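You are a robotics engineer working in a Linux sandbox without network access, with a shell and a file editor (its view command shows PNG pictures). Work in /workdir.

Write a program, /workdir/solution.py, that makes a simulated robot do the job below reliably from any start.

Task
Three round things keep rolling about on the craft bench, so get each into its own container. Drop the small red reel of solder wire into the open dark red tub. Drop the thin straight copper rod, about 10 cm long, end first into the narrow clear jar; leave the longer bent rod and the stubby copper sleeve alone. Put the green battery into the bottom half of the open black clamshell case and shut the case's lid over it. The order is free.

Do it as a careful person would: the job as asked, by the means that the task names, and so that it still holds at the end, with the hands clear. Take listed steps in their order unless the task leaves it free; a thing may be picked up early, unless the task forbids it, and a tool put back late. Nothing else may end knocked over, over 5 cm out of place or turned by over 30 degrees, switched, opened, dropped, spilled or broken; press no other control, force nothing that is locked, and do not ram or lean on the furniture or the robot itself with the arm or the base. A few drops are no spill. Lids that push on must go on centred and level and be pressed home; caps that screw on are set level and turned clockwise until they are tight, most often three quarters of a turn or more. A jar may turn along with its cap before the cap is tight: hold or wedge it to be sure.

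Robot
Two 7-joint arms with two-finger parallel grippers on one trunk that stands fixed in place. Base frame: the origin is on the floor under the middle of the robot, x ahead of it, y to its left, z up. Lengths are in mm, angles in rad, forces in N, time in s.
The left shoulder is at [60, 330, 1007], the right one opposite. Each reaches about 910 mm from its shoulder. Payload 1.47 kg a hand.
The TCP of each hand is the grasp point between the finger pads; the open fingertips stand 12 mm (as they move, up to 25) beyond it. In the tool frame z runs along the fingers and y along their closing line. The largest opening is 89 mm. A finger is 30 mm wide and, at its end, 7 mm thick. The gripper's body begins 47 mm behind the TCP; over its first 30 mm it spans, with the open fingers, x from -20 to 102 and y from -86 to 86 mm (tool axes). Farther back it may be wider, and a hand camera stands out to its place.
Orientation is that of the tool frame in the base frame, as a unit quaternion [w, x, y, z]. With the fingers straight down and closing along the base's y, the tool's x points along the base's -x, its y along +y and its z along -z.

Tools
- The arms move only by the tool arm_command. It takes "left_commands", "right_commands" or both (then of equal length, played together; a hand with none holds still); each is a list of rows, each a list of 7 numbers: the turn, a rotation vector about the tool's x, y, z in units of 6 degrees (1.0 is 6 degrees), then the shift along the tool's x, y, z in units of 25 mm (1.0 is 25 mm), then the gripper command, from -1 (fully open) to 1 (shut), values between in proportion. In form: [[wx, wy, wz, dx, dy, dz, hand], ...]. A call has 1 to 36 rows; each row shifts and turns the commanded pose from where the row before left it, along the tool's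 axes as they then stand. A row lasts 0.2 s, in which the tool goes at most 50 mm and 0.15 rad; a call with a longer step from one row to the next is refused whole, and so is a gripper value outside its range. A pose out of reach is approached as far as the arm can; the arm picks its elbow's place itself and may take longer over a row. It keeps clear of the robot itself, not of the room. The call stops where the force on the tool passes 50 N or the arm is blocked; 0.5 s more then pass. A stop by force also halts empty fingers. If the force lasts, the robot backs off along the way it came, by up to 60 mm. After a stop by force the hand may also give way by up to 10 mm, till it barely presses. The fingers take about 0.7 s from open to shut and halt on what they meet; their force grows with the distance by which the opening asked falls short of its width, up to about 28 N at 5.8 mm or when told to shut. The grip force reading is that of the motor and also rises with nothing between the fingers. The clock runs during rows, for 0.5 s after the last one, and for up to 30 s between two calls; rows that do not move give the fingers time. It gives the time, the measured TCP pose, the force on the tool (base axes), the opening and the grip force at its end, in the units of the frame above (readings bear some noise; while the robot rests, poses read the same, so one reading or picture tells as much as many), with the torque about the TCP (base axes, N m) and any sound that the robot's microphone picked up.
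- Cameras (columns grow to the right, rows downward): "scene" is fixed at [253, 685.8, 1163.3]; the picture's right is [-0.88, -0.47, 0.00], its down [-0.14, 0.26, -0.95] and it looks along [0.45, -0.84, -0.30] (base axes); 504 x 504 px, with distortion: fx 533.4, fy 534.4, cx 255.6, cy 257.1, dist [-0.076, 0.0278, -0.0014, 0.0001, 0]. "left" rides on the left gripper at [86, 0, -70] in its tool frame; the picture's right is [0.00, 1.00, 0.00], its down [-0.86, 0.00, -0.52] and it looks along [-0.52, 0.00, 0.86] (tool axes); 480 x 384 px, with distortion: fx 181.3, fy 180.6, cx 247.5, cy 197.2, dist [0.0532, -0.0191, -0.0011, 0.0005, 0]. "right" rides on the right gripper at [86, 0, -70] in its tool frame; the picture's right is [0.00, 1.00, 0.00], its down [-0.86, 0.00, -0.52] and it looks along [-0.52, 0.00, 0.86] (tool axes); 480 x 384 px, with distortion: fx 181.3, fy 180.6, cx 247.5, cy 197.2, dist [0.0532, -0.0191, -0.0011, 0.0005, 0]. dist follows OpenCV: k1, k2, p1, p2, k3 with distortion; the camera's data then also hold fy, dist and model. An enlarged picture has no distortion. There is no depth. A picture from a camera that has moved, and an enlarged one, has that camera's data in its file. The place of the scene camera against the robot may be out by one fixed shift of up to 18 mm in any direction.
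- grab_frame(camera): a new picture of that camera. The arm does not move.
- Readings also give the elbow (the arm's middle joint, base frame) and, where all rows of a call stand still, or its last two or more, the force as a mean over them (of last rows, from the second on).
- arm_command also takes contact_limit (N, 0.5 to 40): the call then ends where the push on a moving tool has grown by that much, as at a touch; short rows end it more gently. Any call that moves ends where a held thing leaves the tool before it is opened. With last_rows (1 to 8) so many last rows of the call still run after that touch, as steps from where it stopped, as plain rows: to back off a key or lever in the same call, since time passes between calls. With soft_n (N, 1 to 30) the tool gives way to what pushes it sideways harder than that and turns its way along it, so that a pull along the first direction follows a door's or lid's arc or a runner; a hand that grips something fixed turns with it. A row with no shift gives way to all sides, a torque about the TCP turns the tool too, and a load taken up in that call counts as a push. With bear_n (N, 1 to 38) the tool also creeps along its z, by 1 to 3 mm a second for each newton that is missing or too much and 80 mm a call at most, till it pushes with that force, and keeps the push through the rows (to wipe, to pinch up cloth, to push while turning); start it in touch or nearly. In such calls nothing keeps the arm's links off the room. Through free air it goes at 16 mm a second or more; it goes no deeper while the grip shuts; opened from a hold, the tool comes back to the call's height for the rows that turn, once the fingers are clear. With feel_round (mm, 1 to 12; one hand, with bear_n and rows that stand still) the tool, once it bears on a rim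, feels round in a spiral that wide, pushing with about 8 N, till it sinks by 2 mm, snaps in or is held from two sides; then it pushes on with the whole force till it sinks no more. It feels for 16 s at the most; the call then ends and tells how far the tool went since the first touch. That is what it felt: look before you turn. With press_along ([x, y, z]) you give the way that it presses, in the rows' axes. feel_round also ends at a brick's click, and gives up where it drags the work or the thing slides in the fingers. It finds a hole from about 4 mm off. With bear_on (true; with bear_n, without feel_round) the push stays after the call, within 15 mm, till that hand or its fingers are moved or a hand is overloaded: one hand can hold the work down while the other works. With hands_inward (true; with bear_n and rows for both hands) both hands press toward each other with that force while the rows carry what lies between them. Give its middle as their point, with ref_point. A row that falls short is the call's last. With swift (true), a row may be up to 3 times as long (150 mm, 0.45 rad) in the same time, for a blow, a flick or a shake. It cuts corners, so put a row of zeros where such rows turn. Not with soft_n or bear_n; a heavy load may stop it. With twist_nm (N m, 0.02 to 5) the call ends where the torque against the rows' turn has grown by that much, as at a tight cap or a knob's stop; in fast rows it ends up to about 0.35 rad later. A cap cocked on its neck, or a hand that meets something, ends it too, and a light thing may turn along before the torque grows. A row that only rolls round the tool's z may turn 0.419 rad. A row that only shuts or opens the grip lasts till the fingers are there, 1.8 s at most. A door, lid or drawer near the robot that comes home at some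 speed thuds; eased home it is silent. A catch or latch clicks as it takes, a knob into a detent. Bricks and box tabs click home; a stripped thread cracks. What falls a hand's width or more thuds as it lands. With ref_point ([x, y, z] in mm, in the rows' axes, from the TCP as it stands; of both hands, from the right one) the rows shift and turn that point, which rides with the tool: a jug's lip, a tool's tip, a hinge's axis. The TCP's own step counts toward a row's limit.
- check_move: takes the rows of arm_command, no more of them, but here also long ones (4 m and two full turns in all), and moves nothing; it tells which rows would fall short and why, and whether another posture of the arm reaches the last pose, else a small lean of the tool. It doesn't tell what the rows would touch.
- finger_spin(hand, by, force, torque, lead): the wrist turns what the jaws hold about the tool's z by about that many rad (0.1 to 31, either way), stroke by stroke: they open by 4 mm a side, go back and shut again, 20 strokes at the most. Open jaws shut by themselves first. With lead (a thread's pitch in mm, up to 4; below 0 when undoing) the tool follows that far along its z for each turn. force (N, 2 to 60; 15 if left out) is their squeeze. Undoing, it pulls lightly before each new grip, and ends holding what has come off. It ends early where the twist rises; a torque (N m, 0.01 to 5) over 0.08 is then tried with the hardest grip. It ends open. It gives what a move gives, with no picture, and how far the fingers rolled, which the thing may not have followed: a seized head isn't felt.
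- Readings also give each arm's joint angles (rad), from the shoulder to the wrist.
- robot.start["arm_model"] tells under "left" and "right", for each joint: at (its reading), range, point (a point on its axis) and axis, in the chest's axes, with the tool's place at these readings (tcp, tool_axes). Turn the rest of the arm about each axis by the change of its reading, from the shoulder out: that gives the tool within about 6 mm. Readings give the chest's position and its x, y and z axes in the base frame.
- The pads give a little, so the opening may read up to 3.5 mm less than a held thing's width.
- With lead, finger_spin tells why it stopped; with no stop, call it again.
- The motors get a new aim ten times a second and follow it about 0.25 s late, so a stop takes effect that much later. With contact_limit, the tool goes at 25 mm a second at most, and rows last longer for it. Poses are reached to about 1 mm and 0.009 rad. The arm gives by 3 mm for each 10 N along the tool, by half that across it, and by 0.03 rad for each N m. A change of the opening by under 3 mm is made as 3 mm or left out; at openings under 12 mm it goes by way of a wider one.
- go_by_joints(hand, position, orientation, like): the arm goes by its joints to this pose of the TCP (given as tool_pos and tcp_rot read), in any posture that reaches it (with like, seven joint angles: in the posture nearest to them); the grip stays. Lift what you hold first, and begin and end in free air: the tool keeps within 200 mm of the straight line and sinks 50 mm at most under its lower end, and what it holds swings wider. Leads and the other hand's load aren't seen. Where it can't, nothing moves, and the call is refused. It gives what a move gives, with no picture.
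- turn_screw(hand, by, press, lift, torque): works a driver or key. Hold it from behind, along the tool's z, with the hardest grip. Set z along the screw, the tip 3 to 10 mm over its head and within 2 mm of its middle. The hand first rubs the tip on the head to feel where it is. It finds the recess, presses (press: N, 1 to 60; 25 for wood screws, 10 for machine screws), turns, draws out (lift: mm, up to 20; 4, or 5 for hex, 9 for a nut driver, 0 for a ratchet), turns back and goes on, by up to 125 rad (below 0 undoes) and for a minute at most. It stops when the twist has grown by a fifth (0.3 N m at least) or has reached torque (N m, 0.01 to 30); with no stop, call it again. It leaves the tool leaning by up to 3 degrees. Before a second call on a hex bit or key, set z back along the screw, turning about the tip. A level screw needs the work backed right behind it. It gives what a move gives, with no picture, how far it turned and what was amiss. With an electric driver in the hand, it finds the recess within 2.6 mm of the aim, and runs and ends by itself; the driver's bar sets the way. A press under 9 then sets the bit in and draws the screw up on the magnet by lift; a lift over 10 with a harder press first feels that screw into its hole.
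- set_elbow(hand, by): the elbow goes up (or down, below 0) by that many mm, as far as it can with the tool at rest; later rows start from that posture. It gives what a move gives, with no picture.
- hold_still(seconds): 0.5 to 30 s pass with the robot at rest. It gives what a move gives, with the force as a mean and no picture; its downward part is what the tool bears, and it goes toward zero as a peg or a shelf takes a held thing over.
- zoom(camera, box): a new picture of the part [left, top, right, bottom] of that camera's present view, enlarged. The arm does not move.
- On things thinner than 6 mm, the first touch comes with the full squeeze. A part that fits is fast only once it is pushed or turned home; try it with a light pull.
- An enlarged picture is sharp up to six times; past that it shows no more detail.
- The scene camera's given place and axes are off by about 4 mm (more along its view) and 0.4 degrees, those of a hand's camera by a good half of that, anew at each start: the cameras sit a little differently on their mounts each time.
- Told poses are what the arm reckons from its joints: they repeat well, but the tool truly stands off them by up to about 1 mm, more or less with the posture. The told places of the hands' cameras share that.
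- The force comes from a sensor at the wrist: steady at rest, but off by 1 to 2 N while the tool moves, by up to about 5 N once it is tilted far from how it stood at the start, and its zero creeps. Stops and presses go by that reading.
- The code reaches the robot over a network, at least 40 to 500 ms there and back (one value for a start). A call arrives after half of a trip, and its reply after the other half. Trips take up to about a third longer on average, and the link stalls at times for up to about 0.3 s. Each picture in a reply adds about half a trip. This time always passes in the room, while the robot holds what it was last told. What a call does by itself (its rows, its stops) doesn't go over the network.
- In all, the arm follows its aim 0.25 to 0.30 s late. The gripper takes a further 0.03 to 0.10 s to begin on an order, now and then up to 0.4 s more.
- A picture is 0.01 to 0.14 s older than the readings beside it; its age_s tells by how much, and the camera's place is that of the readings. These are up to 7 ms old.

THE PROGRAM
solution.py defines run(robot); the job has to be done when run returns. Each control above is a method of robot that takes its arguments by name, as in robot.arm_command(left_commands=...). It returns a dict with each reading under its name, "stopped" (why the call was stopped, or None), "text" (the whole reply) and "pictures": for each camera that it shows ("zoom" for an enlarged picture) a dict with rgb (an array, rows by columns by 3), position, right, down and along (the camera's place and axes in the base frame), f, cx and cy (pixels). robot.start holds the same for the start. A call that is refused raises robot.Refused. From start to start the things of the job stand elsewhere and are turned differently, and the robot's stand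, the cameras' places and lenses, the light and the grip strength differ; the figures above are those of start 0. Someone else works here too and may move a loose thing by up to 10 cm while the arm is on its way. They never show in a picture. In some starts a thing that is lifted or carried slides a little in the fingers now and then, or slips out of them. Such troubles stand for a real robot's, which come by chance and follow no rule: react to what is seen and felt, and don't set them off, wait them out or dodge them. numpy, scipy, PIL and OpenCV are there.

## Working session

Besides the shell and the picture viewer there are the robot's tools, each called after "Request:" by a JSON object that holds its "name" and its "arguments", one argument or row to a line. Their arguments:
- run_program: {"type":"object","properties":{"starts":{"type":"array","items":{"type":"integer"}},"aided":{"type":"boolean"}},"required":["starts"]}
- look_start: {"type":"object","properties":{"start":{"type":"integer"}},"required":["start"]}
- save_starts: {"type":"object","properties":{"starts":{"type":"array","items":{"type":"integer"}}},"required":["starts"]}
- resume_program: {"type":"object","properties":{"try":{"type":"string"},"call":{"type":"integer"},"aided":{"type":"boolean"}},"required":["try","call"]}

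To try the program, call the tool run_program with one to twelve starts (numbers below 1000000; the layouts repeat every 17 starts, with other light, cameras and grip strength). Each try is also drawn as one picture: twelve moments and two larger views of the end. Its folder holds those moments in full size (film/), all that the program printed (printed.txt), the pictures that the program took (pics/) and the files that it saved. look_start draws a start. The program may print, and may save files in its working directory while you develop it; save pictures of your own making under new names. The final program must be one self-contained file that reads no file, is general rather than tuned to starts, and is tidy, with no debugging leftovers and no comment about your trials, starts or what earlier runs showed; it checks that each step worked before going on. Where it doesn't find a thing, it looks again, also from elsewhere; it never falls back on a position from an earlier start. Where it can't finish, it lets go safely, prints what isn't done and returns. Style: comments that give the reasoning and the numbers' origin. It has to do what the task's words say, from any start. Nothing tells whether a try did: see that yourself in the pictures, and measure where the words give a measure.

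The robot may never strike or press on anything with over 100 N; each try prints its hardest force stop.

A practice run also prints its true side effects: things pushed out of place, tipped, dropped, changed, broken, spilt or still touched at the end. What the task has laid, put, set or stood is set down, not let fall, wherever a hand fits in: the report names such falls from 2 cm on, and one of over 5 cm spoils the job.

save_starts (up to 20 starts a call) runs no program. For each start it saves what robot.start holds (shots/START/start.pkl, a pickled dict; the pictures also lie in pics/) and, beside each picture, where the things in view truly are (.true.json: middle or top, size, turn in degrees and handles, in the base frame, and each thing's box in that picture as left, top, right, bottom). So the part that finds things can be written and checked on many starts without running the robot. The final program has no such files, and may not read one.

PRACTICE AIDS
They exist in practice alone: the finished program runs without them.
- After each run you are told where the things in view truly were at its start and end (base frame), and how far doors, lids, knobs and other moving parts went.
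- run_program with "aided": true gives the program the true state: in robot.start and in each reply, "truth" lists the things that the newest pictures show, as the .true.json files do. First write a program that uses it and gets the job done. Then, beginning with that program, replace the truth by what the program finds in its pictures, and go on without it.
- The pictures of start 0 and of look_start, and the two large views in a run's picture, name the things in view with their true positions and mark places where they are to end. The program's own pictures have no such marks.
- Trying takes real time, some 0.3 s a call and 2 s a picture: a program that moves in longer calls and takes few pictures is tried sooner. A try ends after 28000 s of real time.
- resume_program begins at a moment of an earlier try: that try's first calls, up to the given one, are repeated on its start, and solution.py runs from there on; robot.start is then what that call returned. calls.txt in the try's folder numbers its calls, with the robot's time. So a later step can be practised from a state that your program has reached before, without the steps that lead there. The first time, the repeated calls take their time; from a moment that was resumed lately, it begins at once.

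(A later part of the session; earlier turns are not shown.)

View /workdir/runs/044_start6005/film.png

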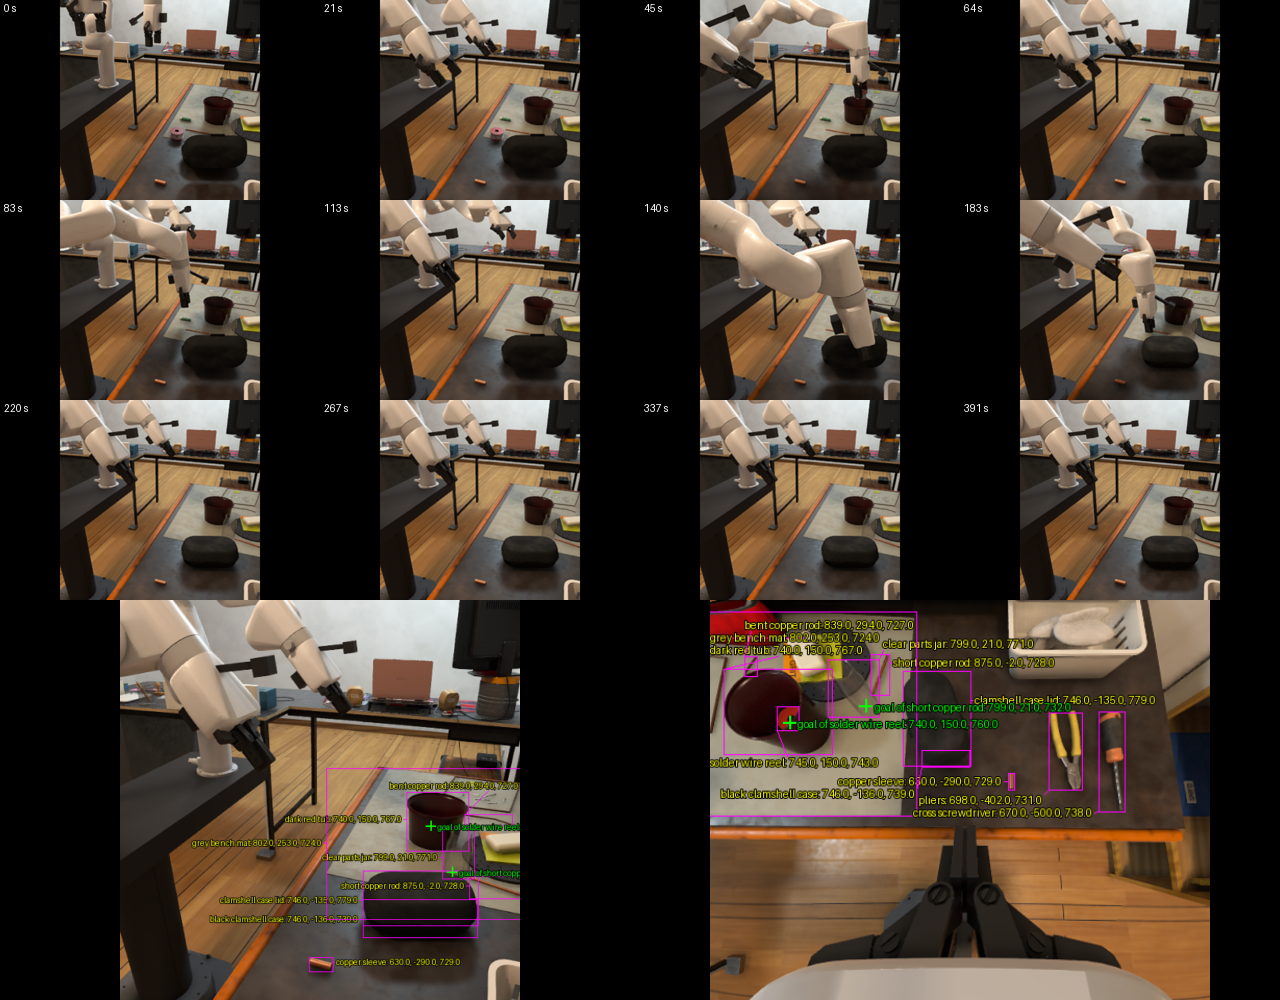

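```bash
cd /workdir && cat dev/p4_job.py
```

```text
# ---------------------------------------------------------------------------------------------
# Keeping track of the bench
# ---------------------------------------------------------------------------------------------

# The hands look from (ahead, aside), this high above the bench and leaning forward so that their
# cameras face down. The later lookouts see behind the containers and out to the sides.
LOOKOUTS = ((500, 200), (630, 130), (420, 420))
LOOKOUT_HEIGHT, LOOKOUT_LEAN = 280.0, 40 * DEG
SURVEY_BOXES = ((10, 30, 250, 222), (230, 30, 470, 222))  # the picture above the fingers, in two halves
NUDGE = 130.0  # a thing may be moved by 100 mm, and then roll a little
ASTRAY = 16.0  # a thing seen this far from its place has moved: twice the cameras' worst error
# Least scores for a thing anywhere on the bench: between what it gets in full view, and what the
# things that look most like it get.
LEAST_SCORE = {"reel": 0.6, "battery": 0.6, "rod": 0.8, "tub": 0.55, "case": 0.62, "jar": 0.33}
HALF_HIDDEN = 0.4  # of the 0.8 or so in full view; enough for a loose thing near its last place
# In the very place where a thing should be, a glimpse is enough. A container is hidden more, by
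# the hand above it.
GLIMPSE = dict.fromkeys(CONTAINER, 0.27) | dict.fromkeys(CONTAINER.values(), 0.15)


class Lookout(Planner):
    """Moves the cameras about, and keeps the places of the things up to date."""

    def __init__(self, robot):
        super().__init__()
        self.robot = robot
        self.hands = [Hand(robot, "left"), Hand(robot, "right")]
        self.homes = {}  # the things as they were first seen

    def other(self, hand):
        return self.hands[1 - self.hands.index(hand)]

    def zoom(self, hand, box, target):
        reply = self.robot.zoom(camera=hand.name, box=[int(edge) for edge in box])
        view = View(reply["pictures"]["zoom"], target, self.hands)
        view.rgb *= hand.gains
        return view

    def look(self, hand, point, radius):
        return self.zoom(hand, hand.box_round(point, radius), point)

    def covers(self):
        return [hull for name in ("tub", "case") if name in self.things for hull in self.things[name].hulls()]

    def park(self, hand, pose):
        """Take an empty hand to a pose high above the bench."""
        if self.homes:
            if np.allclose(hand.pose, pose, atol=(3, 3, 3, 0.05, 0.05, 0.05)):
                return
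            path = self.route(hand.pose, pose, hand.balls())
            if hand.can_follow(path):
                return hand.move(path, 240)
            hand.follow([shifted(hand.pose, UP * max(0, pose[2] - hand.pose[2]))])
        hand.go_by_joints(pose)

    def stand_by(self, hand, *things):
        """Take the idle hand to the side of the things, which leaves the other's body and arm
        100 mm of room, and turn its camera toward the last of them."""
        aside = hand.side * (max(hand.side * thing.foot[1] for thing in things) + 290)
        place = [things[-1].foot[0] - 210, aside, self.bench + LOOKOUT_HEIGHT + 50]
        self.park(hand, shifted(leaning(-hand.side * 40 * DEG, 52 * DEG), place))

    def survey(self, ahead, aside):
        """For each hand, pictures of all that it sees from this lookout. Until a thing found on
        the bench bears out its height, that is measured anew and the hands stay at shoulder level."""
        height = self.bench + LOOKOUT_HEIGHT if self.homes else self.hands[0].shoulder[2]
        # The hand that is farther in has to make room first.
        for hand in sorted(self.hands, key=lambda hand: hand.side * hand.pose[1]):
            self.park(hand, shifted(leaning(0.0, LOOKOUT_LEAN), [ahead, hand.side * aside, height]))
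            hand.untwist()
        middle = np.array([ahead + 200, 0, height - LOOKOUT_HEIGHT])
        cameras = [[self.zoom(hand, box, middle) for box in SURVEY_BOXES] for hand in self.hands]
        if not self.homes:
            self.bench = bench_height(*cameras, highest=height - 60)
            for hand, views in zip(self.hands, cameras):
                gains = white_balance(views)
                hand.gains *= gains
                for view in views:
                    view.rgb *= gains
        return cameras

    def sightings(self, start, reach, cameras):
        """For each likely place of a thing, the likeliest first, how each camera sees it there."""
        name = start.name
        if name == "jar":
            # Glass is too faint for one wide picture: both together name the likely places, and
            # close-ups decide.
            return ([locate(jar, [self.look(hand, jar.middle, 70)], 12)[0] for hand in self.hands]
                    for _, jar in locate(start, cameras[0] + cameras[1], reach))
        # One camera alone may take the case's lid for its bottom, so the two are weighed together.
        covers = self.covers() if name in CONTAINER else ()
        postures = {"reel": (False, True)}.get(name, (name in CONTAINER,))
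        likely = [locate(replace(start, lying=lying), views, reach, covers=covers)[0][1]
                  for lying, views in product(postures, cameras)]
        return sorted(([locate(thing, views, 12, 12 * DEG, covers)[0] for views in cameras] for thing in likely),
                      key=lambda fits: -sum(score for score, _ in fits))

    def find(self, name, cameras):
        """Look for a thing all over a survey and then, in case that it is half hidden, more
        leniently near its last place; tells whether it was found."""
        searches = [(Thing(name, np.array([*cameras[0][0].eye[:1] + 200, 0, self.bench])), 560, LEAST_SCORE[name])]
        if name in self.things:
            searches.append((self.things[name], NUDGE, HALF_HIDDEN if name in CONTAINER else LEAST_SCORE[name]))
        for start, reach, least in searches:
            for fits in self.sightings(start, reach, cameras):
                score, best = max(fits, key=lambda fit: fit[0])
                if score >= least:
                    # The cameras' errors are independent, so their mean is better than either.
                    feet = [thing.foot for good, thing in fits if good >= 0.8 * score]
                    self.things[name] = replace(best, foot=np.mean(feet, axis=0))
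                    self.homes.setdefault(name, replace(best))
                    return True
        return False

    def has_moved(self, name, views, covers=()):
        """Compare a thing's place with fresh pictures, and take over a new one if it fits them
        clearly better. Returns whether it did, and the thing as these pictures show it."""
        known = self.things[name]
        score, here = locate(known, views, 0.6 * ASTRAY, 12 * DEG, covers)[0]
        rival, there = locate(known, views, NUDGE, np.pi, covers)[0]
        if rival > max(score + 0.15, HALF_HIDDEN):
            self.things[name] = there
            return True, there
        if score < GLIMPSE[name]:
            raise Setback(f"the {name} is no longer to be seen")
        return False, here

    def container_has_moved(self, name):
        views = [self.look(hand, self.things[name].middle, 190) for hand in self.hands]
        return self.has_moved(name, views)[0]

    def is_inside(self, name, cameras):
        """Whether the pictures show a thing in its container."""
        container = self.things[CONTAINER[name]]
        if name == "rod":
            # It takes both cameras to tell a rod in the jar from one behind it.
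            views = [self.look(hand, container.middle, 80) for hand in self.hands]
            return rod_in_jar_score(container, views) > HALF_HIDDEN
        for lying, views in product((True, False) if name == "reel" else (True,), cameras):
            score, thing = locate(Thing(name, container.foot + UP * FLOOR, 0.0, lying), views, CASE_LENGTH / 2)[0]
            # Inside, its middle is 18 mm or more within the outline; under the overhang, 5 at most.
            if score > GLIMPSE[name] and container.distance(thing.middle) < -11:
                return True
        return False

    def case_is_open(self, cameras):
        """A shut case leaves the open lid's outline without edges, and gets only half the score."""
        case = replace(self.things["case"], lid=LID_OPEN)
        return np.mean([locate(case, views, 12, 12 * DEG)[0][0] for views in cameras]) > LEAST_SCORE["case"]


# ---------------------------------------------------------------------------------------------
# The job
# ---------------------------------------------------------------------------------------------

# The rod comes last: the hand lies almost on its side for it, and needs the room that the reel,
# the battery and the open lid take up.
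STEPS = {"reel": "the reel is not in the tub", "battery": "the battery is not in the case",
         "lid": "the case is not shut", "rod": "the rod is not in the jar"}
ATTEMPTS = 12  # for each step: enough to go through all the ways of freeing a thing
BENCH_ERROR = 19.0  # the cameras' errors put its height off by 4 mm as a rule; the fingers feel the rest
# How far above its release pose a load is clear of the container's rim.
ABOVE_RIM = {"reel": 75.0, "battery": 43.0, "rod": 100.0}


class Job(Lookout):
    def __init__(self, robot):
        super().__init__(robot)
        self.done = set()
        self.lid_pushed = False
        self.lowest_touch = np.inf
        self.slid = []  # the things, as they stood each time that a hand set out to slide them

    def work(self):
        """Look the bench over and do one step, until all are done or have had their attempts."""
        attempts, failures = Counter(), Counter()
        for _ in range(ATTEMPTS * len(STEPS)):
            step = None
            try:
                missing = self.take_stock()
                possible = [step for step in STEPS if step not in self.done and attempts[step] < ATTEMPTS
                            and not missing & {step, CONTAINER.get(step, "case")}
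                            and (step != "lid" or "battery" in self.done)]
                if not possible:
                    break
                # After two failures the other steps get their turn: they may clear the way.
                step = min(possible, key=lambda step: failures[step] // 2)
                attempts[step] += 1
                self.shut_lid() if step == "lid" else self.transfer(step)
            except (Setback, self.robot.Refused) as trouble:
                print(f"Starting over: {trouble}")
                failures[step] += 1
                self.let_go()
        for step, lack in STEPS.items():
            if step not in self.done:
                print(f"Not done: {lack}.")

    def take_stock(self):
        """Find all that is still needed, from further lookouts if need be, and note what is in
        its container. Returns the names of what could not be found."""
        missing = {"tub", "jar", *CONTAINER, *([] if "lid" in self.done else ["case"])} - self.done
        for lookout in LOOKOUTS:
            cameras = self.survey(*lookout)
            if "lid" in self.done and self.case_is_open(cameras):
                self.done.remove("lid")
                self.things["case"].lid = LID_OPEN
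            for name in (*CONTAINER.values(), *CONTAINER):
                if name not in missing:
                    continue
                if CONTAINER.get(name) in self.things and self.is_inside(name, cameras):
                    self.finish(name)
                # A lid that was pushed part of the way no longer looks like the open case's.
                if name in self.done or self.find(name, cameras) or (name == "case" and self.lid_pushed):
                    missing.remove(name)
            if not missing:
                break
        return missing

    def finish(self, name):
        self.done.add(name)
        self.things.pop(name, None)

    def transfer(self, name):
        """Take a thing to its container or, if it lies too cramped for that, out into the open."""
        thing = self.things[name]
        direct = self.approach(thing, self.transfers(self.hands, thing))
        way = direct or self.approach(thing, self.rescues(self.hands, thing, self.homes[name], ROOM))
        if not way and any(self.slide(*slide) for slide in self.slides(self.hands, thing, self.homes)):
            return
        # As a last resort the fingers may brush what is in the way.
        way = way or self.approach(thing, self.rescues(self.hands, thing, self.homes[name], -2 * ROOM))
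        if not way:
            raise Setback(f"neither hand can get at the {name}")
        hand, style, goal = way
        self.pick_up(hand, name, style)
        try:
            if not direct:
                hand.load.origin = goal
                self.let_go()
            elif name == "rod":
                self.insert_rod(hand)
            else:
                self.set_down(hand)
        finally:
            if name in self.things and not hand.load:
                self.things[name].foot[:2] = hand.pose[:2]  # where to look for it next

    def approach(self, thing, options):
        """Bring a hand up to the thing for the first option that check_move confirms all the way
        to its goal, and return that option's hand, style and goal."""
        for _, hand, style, goal in shortlist(options):
            self.stand_by(self.other(hand), thing, self.things[CONTAINER[thing.name]])
            grasp, load = self.grasp(thing, style)
            path = self.route(hand.pose, drawn_back(grasp, HOVER), hand_balls(load.width + style.slack))
            carry = self.route(drawn_back(grasp, CLUTTER), shifted(goal, UP * ABOVE_RIM[thing.name]),
                               np.vstack([hand_balls(load.width), load.balls()]), skip=(thing.name,))
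            if hand.can_follow([*path, grasp, *carry, goal]):
                hand.opening = load.width + style.slack
                hand.travel(path)
                return hand, style, goal
        return None

    def slide(self, thing, goal):
        """Slide a thing over the bench with the shut fingers; tells whether a hand could try it.
        Leaning fingers may slip on it, so it is given up once two tries have left it in place."""
        if sum(old.name == thing.name and np.linalg.norm(old.foot - thing.foot) < ASTRAY for old in self.slid) > 1:
            return False
        strokes = {"tub": self.tub_strokes, "case": self.case_strokes}.get(thing.name, self.bar_strokes)
        for _, hand, (start, end) in shortlist(strokes(self.hands, thing, goal)):
            self.stand_by(self.other(hand), thing)
            path = self.route(hand.pose, drawn_back(start, HOVER), hand_balls(0))
            if hand.can_follow([*path, start, end]):
                self.slid.append(replace(thing))
                hand.opening = 0
                hand.travel(path)
                touched = hand.feel(start)
                if hand.pose[2] < start[2] + 16:  # any higher, and the fingers stand on a rim
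                    if touched:
                        hand.move([shifted(hand.pose, -2.5 * UP)])  # the arm gives, and presses with 4 N
                    hand.feel(shifted(hand.pose, (end - start)[:3]), force=10)  # they all slide with less
                    thing.foot = goal + (hand.pose - end)[:3] * [1, 1, 0]
                hand.move([shifted(hand.pose, UP * 8), path[-1]], 100)
                return True
        return False

    def pick_up(self, hand, name, style):
        """Take a last look, feel down to the bench, grip the thing and lift it clear."""
        view = self.look(hand, self.things[name].middle, 100)
        moved, self.things[name] = self.has_moved(name, [view], self.covers())
        if moved:
            raise Setback(f"the {name} has moved")
        grasp, load = self.grasp(self.things[name], style)
        hand.move([drawn_back(grasp, HOVER)])
        touched = hand.feel(drawn_back(grasp, -BENCH_ERROR))
        error = hand.pose[2] - grasp[2]
        if touched and error < BENCH_ERROR:
            load.origin[2] += error
            hand.move([load.origin])
            hand.set_jaws(0)
            if abs(hand.width - load.width) < 4:  # the pads give by up to 3.5 mm
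                hand.load = load
                self.felt_bench(self.bench + error)
                return hand.move([drawn_back(hand.pose, CLUTTER)], 100)
            hand.set_jaws(load.width + style.slack)
        hand.move([drawn_back(hand.pose, CLUTTER)], 100)
        raise Setback(f"the fingers missed the {name}")

    def felt_bench(self, height):
        """The lowest touch so far is the bench; higher ones were on something that lies on it."""
        self.bench = self.lowest_touch = min(self.lowest_touch, height)
        for thing in self.things.values():
            thing.foot[2] = self.bench

    def carry(self, hand, above, margin):
        """Carry the load to `above(release pose)`; returns the release pose. Of equal ones that
        is taken which turns the hand least."""
        options = [(cost + 0.05 * abs(pose[5] - hand.pose[5]) / DEG, pose)
                   for cost, pose in self.releases(hand, hand.load)]
        for _, release in cheapest(options)[:12]:
            path = self.route(hand.pose, above(release), hand.balls(), (hand.load.name,), margin)
            if hand.can_follow(path + [release]):
                hand.travel(path, 100)
                return release
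        raise Setback(f"the {CONTAINER[hand.load.name]} is out of reach")

    def set_down(self, hand):
        """Lower the reel or the battery into its container, by touch, and let go of it there."""
        name, container = hand.load.name, CONTAINER[hand.load.name]
        for _ in range(3):
            release = self.carry(hand, lambda pose: shifted(pose, UP * ABOVE_RIM[name]), 14)
            if self.container_has_moved(container):
                continue
            touched = hand.feel(shifted(release, -15 * UP))
            # A touch far too early is the load on the rim. The battery has to meet the floor; the
            # tub is too deep for that, and the reel drops the last 2 cm.
            arrived = hand.pose[2] < release[2] + 15 and (touched or name == "reel")
            if not self.container_has_moved(container) and arrived:
                break
            hand.move([shifted(hand.pose, UP * (release[2] + ABOVE_RIM[name] - hand.pose[2]))], 100)
        else:
            raise Setback(f"the {name} did not go into the {container}")
        if touched and name == "reel":
            hand.move([shifted(hand.pose, UP * 5)])  # the opening fingers must not wedge in the rim
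        hand.release(8 if name == "reel" else 12)
        hand.move([shifted(hand.pose, UP * 110)])
        if self.is_inside(name, [[self.look(hand, self.things[container].middle, 100)]]):
            self.finish(name)

    def sight_rod(self, hand, least_score):
        """See from the side how the rod sits in the fingers and where the jar is; returns how far
        the rod's tip is off the jar's axis."""
        view = self.look(self.other(hand), self.things["jar"].foot + UP * JAR_HEIGHT, 150)
        _, seen = self.has_moved("jar", [view])
        # Shifting the camera until it shows the jar in its place takes its error out of the rod's.
        jar = self.things["jar"]
        view.eye += jar.foot - seen.foot
        score, load = locate_held_rod(hand.load, hand.pose, [view])
        if score < least_score:
            raise Setback("the rod is not to be seen in the fingers")
        hand.load = load
        return np.linalg.norm((to_base(hand.pose, load.free_end) - jar.foot)[:2])

    def insert_rod(self, hand):
        """A rod that misses would tip the light jar without being felt, so the other hand watches
        it above the mouth and again when it is a third of the way in."""
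        def entry(release, height):
            return placed(release, hand.load.free_end, self.things["jar"].foot + UP * (JAR_HEIGHT + height))

        for _ in range(5):
            release = self.carry(hand, lambda pose: entry(pose, 30), 25)
            aimed, at_mouth = hand.pose, entry(release, 0)
            if self.sight_rod(hand, HALF_HIDDEN) > 5:  # a third of the 15 mm left round it in the mouth
                continue
            blocked = hand.feel(at_mouth) or hand.feel(at_mouth + (release - at_mouth) / 3)
            if not blocked and self.sight_rod(hand, GLIMPSE["rod"]) < JAR_MOUTH_RADIUS - ROD_RADIUS:
                break
            hand.move([aimed], 60)
        else:
            raise Setback("the rod did not go into the jar")
        if hand.feel(release):
            hand.move([shifted(hand.pose, UP * OVER_MOUTH)])
        hand.release(9)  # the fingers then span 29 mm, too little to wedge in the mouth of 36
        hand.move([shifted(hand.pose, UP * 40)], 100)

    def shut_lid(self):
        """Push the lid over with the shut fingers, and feel whether it lies flat on the case."""
        case = self.things["case"]
        for _, hand, arc in shortlist(self.lid_pushes(self.hands)):
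            self.stand_by(self.other(hand), case)
            approach = self.route(hand.pose, shifted(arc[0], UP * 80), hand_balls(0))
            if hand.can_follow(approach + arc):
                break
        else:
            raise Setback("neither hand can get behind the lid")
        hand.opening = 0
        hand.travel(approach)
        if not self.lid_pushed and self.container_has_moved("case"):
            raise Setback("the case has moved")
        self.lid_pushed = True
        # The lid swings with under 1 N, so 8 N means that something is in the way.
        if hand.feel(arc[0]) or hand.follow(arc, 25, contact_limit=8):
            raise Setback("the hand met something on its way round the hinge")
        touched = hand.feel(shifted(hand.pose, -18 * UP), speed=5, force=5)
        gap = lowest_fingertip(hand.pose, 0) - (self.bench + CASE_HEIGHT + LID_DEPTH)
        hand.move([shifted(hand.pose, UP * 60)], 100)
        # The bench's height is known to 4 mm, and the case may stand 3 mm lower than the mat on
        # which that was felt.
        if not touched or not -7 < gap < 4:
            raise Setback("the lid did not come to rest on the case")
        case.lid = 0.0
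        self.done.add("lid")

    def let_go(self):
        """Lay a held thing down, by touch, where it came from."""
        for hand in self.hands:
            if hand.load:
                above, below = (drawn_back(hand.load.origin, height) for height in (HOVER, -10))
                hand.follow(self.route(hand.pose, above, hand.balls(), (hand.load.name,))[:-1], 100)
                hand.follow([above, below], 22, contact_limit=3)
                hand.release(13)
                hand.follow([above], 100)


def run(robot):
    Job(robot).work()
```

```bash
cd /workdir && cat dev/p3_work.py
```

```text
# ---------------------------------------------------------------------------------------------
# Planning
# ---------------------------------------------------------------------------------------------

CONTAINER = {"reel": "tub", "battery": "case", "rod": "jar"}
HOVER = 70.0  # the last look before a grasp is taken from this far above it
CLUTTER = 40.0  # the tools that lie about on the bench are all lower than this
ROD_GRIP = 13.0  # the pads bite this far from the rod's end, so that most of it hangs free
ROOM = 5.0  # that a grasp should leave to other things: the error of their places
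SLIDE = 28.0  # of a container: makes room for a finger, and is well within the 50 mm allowed
# Fingers that open inside the jar's mouth would take the jar with them. They stay this far above
# it: 4 mm for the error of the bench's height, 3 for that of their corners, and 2 to spare.
OVER_MOUTH = 9.0
LID_PUSH_RADIUS = 78.0  # from the hinge: on the flat of the lid's back, with good leverage


@dataclass
class Style:
    """A way to take a thing, wherever it lies."""
    turn: float  # of the hand's heading from the thing's bearing
    lean: float  # toward the heading
    roll: float  # sideways
    slack: float  # how much wider than the thing the jaws are opened
    shift: float  # of the bite from the thing's middle, toward the heading


class Planner:
    """Knows where the things are, and works out grasps, release poses and routes among them."""

    def __init__(self):
        self.bench = None  # height of the bench top
        self.things = {}

    def gaps(self, centres, radii, skip=(), hollow=None):
        """The least gap between each set of balls and the things."""
        gaps = np.full(centres.shape[:-1], 200.0)
        for name, thing in self.things.items():
            if name not in skip:
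                gaps = np.minimum(gaps, thing.distance(centres, name == hollow) - radii)
        return gaps.min(axis=-1)

    def route(self, start, goal, balls, skip=(), margin=18.0):
        """Straight from start to goal as seen from above, and only as high as needed to clear
        everything: what slips out of a low hand does not fall far."""
        poses = np.array([start] + between(start, goal, 30, 0.26))
        centres = np.array([to_base(pose, balls[:, :3]) for pose in poses])
        raised = centres[:, None] + np.arange(0.0, 260.0, 8.0)[:, None, None] * UP
        free = self.gaps(raised, balls[:, 3], skip) >= margin
        free &= (raised[..., 2] - balls[:, 3]).min(axis=-1) >= self.bench + CLUTTER
        lifts = 8.0 * np.logical_or.accumulate(~free[:, ::-1], axis=1).sum(axis=1)
        # The neighbours of a raised pose are raised too, so that the legs between them are clear.
        needed = ndimage.maximum_filter1d((poses[:, 2] + lifts) * (lifts > 0), 3)
        poses[:, 2] = np.maximum(poses[:, 2], needed)
        return list(poses) + [goal]

    def cost(self, hand, pose, balls, skip=(), hollow=None, room=1.0):
        """How unwelcome a working pose is for lack of reach or room; infinite if it won't do."""
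        spare = min(hand.spare_reach(pose), hand.spare_reach(shifted(pose, UP * HOVER)))
        if spare < 4 or abs(pose[5] - hand.bearing_to(pose)) > 190 * DEG:
            return np.inf
        centres = to_base(pose, balls[:, :3])
        body_height = (centres[:, 2] - balls[:, 3])[balls[:, 2] < -40].min() - self.bench
        gap = min(self.gaps(centres, balls[:, 3], skip, hollow), body_height - 10)
        if gap < room:
            return np.inf
        return 0.5 * max(0, 30 - spare) + 0.15 * max(0, 16 - gap) ** 2

    def descent_cost(self, hand, pose, opening, skip=(), room=1.0):
        """The cost of a pose, or of the way to it along the fingers if that is more: the
        containers are wider at their rims than at their feet."""
        balls, worst = hand_balls(opening), 0.0
        for height in (0, HOVER / 2, HOVER):
            if worst < np.inf:
                worst = max(worst, self.cost(hand, drawn_back(pose, height), balls, skip, room=room))
        return worst

    def grasp_cost(self, hand, thing, style, room):
        pose, load = self.grasp(thing, style)
        return self.descent_cost(hand, pose, load.width + style.slack, (thing.name,), room)

    @staticmethod
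    def grasp(thing, style):
        """The pose with the open fingers' lowest corner on the bench, and the load it yields."""
        radius, length = thing.size
        width = length if thing.name == "reel" and thing.lying else 2 * radius
        heading = thing.bearing + style.turn
        pose = leaning(heading, style.lean, style.roll)
        axes = axes_of(pose)
        # A leaning finger reaches lowest with one corner, and a thin thing is pinched there.
        corner = {"rod": 12, "battery": 7, "reel": 0}[thing.name] * np.clip(style.lean / (20 * DEG), -1, 1)
        bite = np.array([-corner, 0, fingertip(width) - min(thing.middle[2] - thing.foot[2], 14)])
        # The rod's free end lies on the camera's side, away from the body of a leaning hand.
        axis = level(heading) if thing.name == "rod" else thing.axis
        pose[:3] = thing.middle - axes @ bite + level(heading) * style.shift
        pose[2] += thing.foot[2] - lowest_fingertip(pose, width + style.slack)
        # The fingertips advance as they close, so the hand rises by as much before it shuts. The
        # reel is taken 5 mm higher still, so that it reaches deeper into the tub.
        advance = thing.foot[2] - lowest_fingertip(pose, width)
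        origin = shifted(pose, UP * (advance + {"rod": 0.3, "battery": 1.0, "reel": 5.0}[thing.name]))
        return pose, Load(thing.name, to_tool(origin, thing.middle), axis @ axes, width, origin)

    @staticmethod
    def styles(hand, thing, cramped=False):
        """(cost, style): little lean gives the fuller bite, and the camera should face outward,
        where it sees the work and the wrist is far from its stops. Jaws that leave 12 mm a side
        allow for three times the camera's error; half of that has to do where room is short. The
        upper finger of a rolled hand has to get below the thing's middle, which limits the roll."""
        outward = hand.bearing_to(thing.foot) - thing.bearing
        if thing.lying:
            first = np.pi / 2 if thing.name == "reel" else 0.0
            turns = [outward + wrap(first + half - outward) for half in (0, np.pi)]
        else:
            turns = outward + np.arange(-90, 91, 30) * DEG
        leans, slacks = (-20, -10, 0, 10, 17, 24, 31, 38, 45), (24, 13)
        rolls = (-10, 0, 10) if thing.name == "battery" else (-4, 0, 4) if cramped else (0,)
        shifts = (ROD_GRIP - ROD_LENGTH / 2 if thing.name == "rod" else 0.0,)
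        if cramped:
            leans = range(-45, 61, 15)
            shifts = np.linspace(-1, 1, 5) * (thing.size[1] / 2 - 7) if thing.name != "reel" else shifts
        for turn, lean, roll, slack, shift in product(turns, leans, rolls, slacks, shifts):
            cost = 0.4 * abs(lean) + 0.5 * abs(roll) + 0.1 * abs(turn - outward) / DEG + 2 * (24 - slack)
            yield cost, Style(turn, lean * DEG, roll * DEG, slack, shift)

    def releases(self, hand, load):
        """(cost, pose) of the ways to bring the load down into its container, best first."""
        ways = {"reel": self.reel_releases, "battery": self.battery_releases, "rod": self.rod_releases}
        return cheapest(ways[load.name](hand, load, self.things[CONTAINER[load.name]]))

    def reel_releases(self, hand, load, tub):
        # The finger links meet the rim when the TCP is about 37 mm below it.
        level_lean = np.arctan2(load.axis[0], -load.axis[2]) if abs(load.axis[2]) > 0.7 else 0.0
        for turn, lean in product((-60, -30, 0, 30, 60), (0, 10, 17, 24, 31)):
            pose = placed(leaning(hand.bearing_to(tub.foot) + turn * DEG, lean * DEG), [0, 0, -20], tub.foot)
            pose[2] = tub.foot[2] + TUB_HEIGHT - 37
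            cost = self.cost(hand, pose, hand_balls(load.width), skip=("tub", "reel"))
            yield cost + 0.1 * abs(turn) + 0.2 * lean + 0.5 * abs(lean - level_lean / DEG), pose

    def battery_releases(self, hand, load, case):
        # The battery goes down level, with the hand clear of the walls and of the open lid.
        balls = np.vstack([hand_balls(load.width + 12), load.balls()])
        lean = wrap(np.arctan2(load.axis[2], load.axis[0]), np.pi)
        along, front = level(case.bearing), level(case.bearing + np.pi / 2)
        for turn, roll, ahead, aside in product(range(-60, 61, 20), (-12, 0, 12), (-35, 0, 35), (0, 12)):
            place = case.foot + ahead * along + aside * front + UP * (FLOOR + BATTERY_RADIUS)
            pose = placed(leaning(hand.bearing_to(case.foot) + turn * DEG, lean, roll * DEG), load.middle, place)
            cost = self.cost(hand, pose, balls, skip=("battery",), hollow="case")
            yield cost + 0.05 * abs(turn) + 0.3 * abs(roll) + 0.05 * abs(ahead), pose

    def rod_releases(self, hand, load, jar):
        # The rod hangs straight down when the tool leans by the angle between rod and fingers,
        # with the camera underneath. The jar also has room for a slant of 16 degrees about the
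        # middle of the part that goes in.
        lean = np.arctan2(load.axis[0], load.axis[2])
        for turn, roll, slant, short in product(range(-60, 61, 15), (-np.pi, np.pi), (-16, -8, 0, 8, 16), (0, 8)):
            pose = leaning(hand.bearing_to(jar.foot) + turn * DEG, lean - slant * DEG)
            pose[5] += roll
            pose = placed(pose, load.free_end - 35 * load.axis, jar.foot)
            pose[2] += jar.foot[2] + JAR_HEIGHT + OVER_MOUTH + short - lowest_fingertip(pose, load.width)
            cost = self.cost(hand, pose, hand_balls(load.width + 9), skip=("jar", "rod"))
            winding = abs(pose[5] - hand.bearing_to(pose)) / DEG
            yield cost + 0.1 * abs(turn) + abs(slant) + short + 0.3 * max(0, winding - 165), pose

    def transfers(self, hands, thing):
        """(cost, hand, style, release pose) for taking a thing to its container, best first."""
        options = []
        for hand in hands:
            releases = {}  # by lean, which decides how the thing sits in the hand
            for cost, style in self.styles(hand, thing):
                cost += self.grasp_cost(hand, thing, style, ROOM)
                if cost < np.inf:
                    if style.lean not in releases:
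                        releases[style.lean] = self.releases(hand, self.grasp(thing, style)[1])[:2]
                    options += [(cost + extra, hand, style, pose) for extra, pose in releases[style.lean]]
        return cheapest(options)

    def rescues(self, hands, thing, home, room):
        """The same for a thing that has come to lie too close to a container: it is taken any way
        there is room for and laid at `home`, turned as far toward that bearing as the hand can."""
        turn = wrap(home.bearing - thing.bearing, np.pi)
        places = [replace(thing, foot=np.array([*home.foot[:2], self.bench]), bearing=thing.bearing + share * turn)
                  for share in (1, 0.5, 0)]
        places = [(ways[0][0], place) for place in places for ways in [self.transfers(hands, place)] if ways]
        options = []
        for hand in hands:
            for cost, style in self.styles(hand, thing, cramped=True):
                cost += self.grasp_cost(hand, thing, style, room)
                for onward, place in places if cost < np.inf else ():
                    load = self.grasp(place, style)[1]
                    balls = np.vstack([hand_balls(load.width + style.slack), load.balls()])
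                    extra = onward / 2 + self.cost(hand, load.origin, balls, (thing.name,))
                    options.append((cost + extra, hand, style, load.origin))
        return cheapest(options)

    def slides(self, hands, thing, homes):
        """(what to slide, where to) for freeing a thing that cannot be gripped where it lies: the
        rod or the battery itself, but no nearer to the bench's edge than the things stood at first,
        or else the tub or the case, unless it has been slid already."""
        places = [replace(thing, foot=thing.foot + shift * thing.axis) for shift in range(-140, 141, 40)
                  if thing.name != "reel"]
        places = [(ways[0][0], place.foot) for place in places
                  if place.foot[0] > min(home.foot[0] for home in homes.values())
                  and self.gaps(place.spine(), thing.size[0], (thing.name,)) > ROOM
                  for ways in [self.transfers(hands, place)] if ways]
        yield from ((thing, goal) for _, goal in cheapest(places))
        containers = [self.things[name] for name in ("tub", "case") if name in self.things]
        for container in sorted(containers, key=lambda container: container.distance(thing.spine()).min()):
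            nearest = min(thing.spine(), key=container.distance)
            if container.name == "tub":
                away = unit((container.foot - nearest) * [1, 1, 0])
            else:
                away = -level(container.bearing + np.pi / 2)  # pushed off its middle, it would turn
            goal = np.append((homes[container.name].foot + SLIDE * away)[:2], self.bench)
            if container.distance(nearest) < 60 and np.linalg.norm(goal - container.foot) > SLIDE / 2:
                yield container, goal

    def tub_strokes(self, hands, tub, goal):
        """(cost, hand, first and last pose): the shut fingers go into the tub and slide it to the
        goal by its wall, at a height that clears the reel."""
        way = unit(goal - tub.foot)
        for hand, lean in product(hands, (0, 10, 20, 30)):
            pose = leaning(hand.bearing_to(tub.foot), lean * DEG)
            to_wall = 58 - half_fingers(pose, way)  # 58 is the inner radius at that height
            poses = [placed(pose, [0, 0, fingertip(0)], place + UP * 62) for place in (tub.foot, goal + way * to_wall)]
            yield lean + max(self.descent_cost(hand, pose, 0, ("tub",)) for pose in poses), hand, poses

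    def case_strokes(self, hands, case, goal):
        """The same for the case, from outside. The shut fingers lean toward it, so that only their
        tips touch, in the middle of the bottom half's front and at a height that clears a battery."""
        way = -level(case.bearing + np.pi / 2)
        inset = CASE_TAPER if case.lid else -4.0  # a shut lid's lip stands out there, and is met first
        for hand, turn, toward, outward in product(hands, range(-90, 91, 30), (15, 25, 35), (0, 20, 40)):
            heading = hand.bearing_to(case.foot)
            lean = (toward * way + outward * level(heading)) * DEG
            pose = np.array([0, 0, 0, *lean[:2], heading + turn * DEG])
            to_wall = CASE_WIDTH / 2 + half_fingers(pose, way)
            start, end = (tip_at(pose, foot - way * to_wall + UP * 18)
                          for foot in (case.foot + (inset - 20) * way, goal + inset * way))
            cost = max(self.descent_cost(hand, start, 0), self.descent_cost(hand, end, 0, ("case",)))
            yield cost + 0.2 * (toward + outward) + 0.05 * abs(turn), hand, (start, end)

    def bar_strokes(self, hands, bar, goal):
        """The same for the rod or the battery: the shut fingertips press on it crosswise and draw it
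        along its own length, the one way that it does not roll. They aim 10 mm too low, to be sure
        of the touch."""
        radius, length = bar.size
        for hand, side, lean, ahead in product(hands, (-90, 90), range(-45, 46, 15), (-0.35, 0, 0.35)):
            outward = hand.bearing_to(bar.foot)
            pose = np.array([0, 0, 0, *(lean * DEG * bar.axis[:2]), outward + wrap(bar.bearing + side * DEG - outward)])
            poses = [tip_at(pose, foot + ahead * length * bar.axis + UP * 2 * radius) for foot in (bar.foot, goal)]
            cost = max(self.descent_cost(hand, pose, 0, (bar.name,)) for pose in np.linspace(*poses, 5))
            yield cost + 0.3 * abs(lean) + 10 * abs(ahead), hand, [drawn_back(pose, -10) for pose in poses]

    def lid_pushes(self, hands):
        """(cost, hand, poses): the shut fingers' tip comes up to the open lid from behind and
        goes round the hinge with it, to 8 mm above where its back lies when shut."""
        case = self.things["case"]
        stages = [(LID_OPEN, 35)] + [(angle, 8) for angle in np.linspace(LID_OPEN, 0, 11)]
        options = []
        for hand, turn, lean, ahead in product(hands, range(-60, 61, 20), (10, 20, 30, 40), (-35, 0, 35)):
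            heading = hand.bearing_to(case.foot) + turn * DEG
            arc = []
            for angle, gap in stages:
                hinge, axes = case.lid_frame(angle)
                place = hinge + np.array([ahead, LID_PUSH_RADIUS, LID_DEPTH + gap]) @ axes
                arc.append(placed(leaning(heading, lean * DEG), [-15, 0, fingertip(0)], place))
            cost = (self.cost(hand, arc[0], hand_balls(0))
                    + max(self.cost(hand, pose, hand_balls(0), skip=("case",)) for pose in (arc[5], arc[-1])))
            crosswise = abs(wrap(heading - case.bearing, np.pi)) / DEG
            options.append((cost + 0.2 * lean + 0.2 * crosswise + 0.1 * abs(ahead), hand, arc))
        return cheapest(options)


def cheapest(options):
    """The options that will do, by their cost, which is their first item."""
    return sorted((option for option in options if option[0] < np.inf), key=lambda option: option[0])


def shortlist(options):
    """The dozen cheapest options of each hand, which is their second item."""
    taken = Counter()
    for option in cheapest(options):
        taken[option[1]] += 1
        if taken[option[1]] <= 12:
            yield option
```

```bash
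cd /workdir && cat runs/044_start6005/printed.txt | head -5; sed -n 95,150p runs/044_start6005/calls.txt | cut -c1-260; ls runs/044_start6005/pics | tr '\n' ' '
```

```text
Starting over: the rod slipped out of the fingers
Starting over: the left hand was stopped: stopped in row 1 (left hand): the held thing left the tool; the commanded pose is now the measured one
Starting over: neither hand can get at the rod
Starting over: neither hand can get at the rod
Starting over: neither hand can get at the rod
95 162.2 s zoom
96 162.5 s zoom
97 164.6 s zoom
98 164.9 s zoom
99 165.3 s zoom
100 165.6 s zoom
101 170.6 s check_move
102 173.7 s arm_command
103 173.9 s check_move
104 177.2 s arm_command
105 177.4 s zoom
106 178.6 s arm_command
107 182.8 s arm_command
108 183.7 s arm_command
109 185.4 s arm_command
110 186.7 s arm_command
111 186.9 s check_move
112 195.2 s arm_command
113 195.4 s check_move
114 196.0 s arm_command
115 196.2 s check_move
116 203.3 s arm_command
117 203.5 s check_move
118 206.6 s arm_command
119 206.8 s zoom
120 207.0 s zoom
121 207.3 s zoom
122 207.6 s zoom
123 210.0 s zoom
124 210.4 s zoom
125 210.8 s zoom
126 211.0 s zoom
127 219.7 s zoom
128 220.0 s zoom
129 220.3 s zoom
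130 220.6 s zoom
131 223.0 s zoom
132 223.4 s zoom
133 223.8 s zoom
134 224.1 s zoom
135 236.3 s zoom
136 236.6 s zoom
137 236.9 s zoom
138 237.2 s zoom
139 239.5 s zoom
140 239.8 s zoom
141 240.2 s zoom
142 240.5 s zoom
143 253.1 s zoom
144 253.3 s zoom
145 253.6 s zoom
146 253.9 s zoom
147 256.0 s zoom
148 256.4 s zoom
149 256.9 s zoom
150 257.2 s zoom
000_left.json 000_left.png 000_right.json 000_right.png 000_scene.json 000_scene.png 004_zoom.json 004_zoom.png 005_zoom.json 005_zoom.png 006_zoom.json 006_zoom.png 007_zoom.json 007_zoom.png 008_zoom.json 008_zoom.png 010_zoom.json 010_zoom.png 011_zoom.json 011_zoom.png 012_zoom.json 012_zoom.png 019_zoom.json 019_zoom.png 031_zoom.json 031_zoom.png 032_zoom.json 032_zoom.png 035_zoom.json 035_zoom.png 036_zoom.json 036_zoom.png 040_zoom.json 040_zoom.png 047_zoom.json 047_zoom.png 048_zoom.json 048_zoom.png 049_zoom.json 049_zoom.png 050_zoom.json 050_zoom.png 051_zoom.json 051_zoom.png 053_zoom.json 053_zoom.png 054_zoom.json 054_zoom.png 055_zoom.json 055_zoom.png 062_zoom.json 062_zoom.png 073_zoom.json 073_zoom.png 074_zoom.json 074_zoom.png 077_zoom.json 077_zoom.png 078_zoom.json 078_zoom.png 081_zoom.json 081_zoom.png 087_zoom.json 087_zoom.png 088_zoom.json 088_zoom.png 089_zoom.json 089_zoom.png 090_zoom.json 090_zoom.png 091_zoom.json 091_zoom.png 093_zoom.json 093_zoom.png 094_zoom.json 094_zoom.png 095_zoom.json 095_zoom.png 101_zoom.json 101_zoom.png 102_zoom.json 102_zoom.png 115_zoom.json 115_zoom.png 116_zoom.json 116_zoom.png 117_zoom.json 117_zoom.png 118_zoom.json 118_zoom.png 119_zoom.json 119_zoom.png 120_zoom.json 120_zoom.png 121_zoom.json 121_zoom.png 122_zoom.json 122_zoom.png 128_zoom.json 128_zoom.png 145_zoom.json 145_zoom.png 146_zoom.json 146_zoom.png 147_zoom.json 147_zoom.png 148_zoom.json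 148_zoom.png 149_zoom.json 149_zoom.png 150_zoom.json 150_zoom.png 151_zoom.json 151_zoom.png 152_zoom.json 152_zoom.png 153_zoom.json 153_zoom.png 155_zoom.json 155_zoom.png 156_zoom.json 156_zoom.png 157_zoom.json 157_zoom.png 158_zoom.json 158_zoom.png 159_zoom.json 159_zoom.png 160_zoom.json 160_zoom.png 161_zoom.json 161_zoom.png 162_zoom.json 162_zoom.png 164_zoom.json 164_zoom.png 165_zoom.json 165_zoom.png 166_zoom.json 166_zoom.png 167_zoom.json 167_zoom.png 168_zoom.json 168_zoom.png 169_zoom.json 169_zoom.png 170_zoom.json 170_zoom.png 171_zoom.json 171_zoom.png 173_zoom.json 173_zoom.png 174_zoom.json 174_zoom.png 175_zoom.json 175_zoom.png 176_zoom.json 176_zoom.png 177_zoom.json 177_zoom.png 178_zoom.json 178_zoom.png 179_zoom.json 179_zoom.png 180_zoom.json 180_zoom.png 182_zoom.json 182_zoom.png 183_zoom.json 183_zoom.png 184_zoom.json 184_zoom.png 185_zoom.json 185_zoom.png 186_zoom.json 186_zoom.png 187_zoom.json 187_zoom.png 188_zoom.json 188_zoom.png 189_zoom.json 189_zoom.png 191_zoom.json 191_zoom.png 192_zoom.json 192_zoom.png 193_zoom.json 193_zoom.png 194_zoom.json 194_zoom.png 195_zoom.json 195_zoom.png 196_zoom.json 196_zoom.png 197_zoom.json 197_zoom.png 198_zoom.json 198_zoom.png 200_zoom.json 200_zoom.png 201_zoom.json 201_zoom.png 202_zoom.json 202_zoom.png 203_zoom.json 203_zoom.png 204_zoom.json 204_zoom.png 205_zoom.json 205_zoom.png 206_zoom.json 206_zoom.png 207_zoom.json 207_zoom.png 209_zoom.json 209_zoom.png 210_zoom.json 210_zoom.png 211_zoom.json 211_zoom.png 212_zoom.json 212_zoom.png 213_zoom.json 213_zoom.png 214_zoom.json 214_zoom.png 215_zoom.json 215_zoom.png 216_zoom.json 216_zoom.png 217_zoom.json 217_zoom.png 218_zoom.json 218_zoom.png 219_zoom.json 219_zoom.png 220_zoom.json 220_zoom.png 222_zoom.json 222_zoom.png 223_zoom.json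 223_zoom.png 224_zoom.json 224_zoom.png 225_zoom.json 225_zoom.png 226_zoom.json 226_zoom.png 227_zoom.json 227_zoom.png 228_zoom.json 228_zoom.png 229_zoom.json 229_zoom.png 231_zoom.json 231_zoom.png 232_zoom.json 232_zoom.png 233_zoom.json 233_zoom.png 234_zoom.json 234_zoom.png 235_zoom.json 235_zoom.png 236_zoom.json 236_zoom.png 237_zoom.json 237_zoom.png 238_zoom.json 238_zoom.png 239_zoom.json 239_zoom.png 240_zoom.json 240_zoom.png 241_zoom.json 241_zoom.png 242_zoom.json 242_zoom.png 244_zoom.json 244_zoom.png 245_zoom.json 245_zoom.png 246_zoom.json 246_zoom.png 247_zoom.json 247_zoom.png 248_zoom.json 248_zoom.png 249_zoom.json 249_zoom.png 250_zoom.json 250_zoom.png 
```

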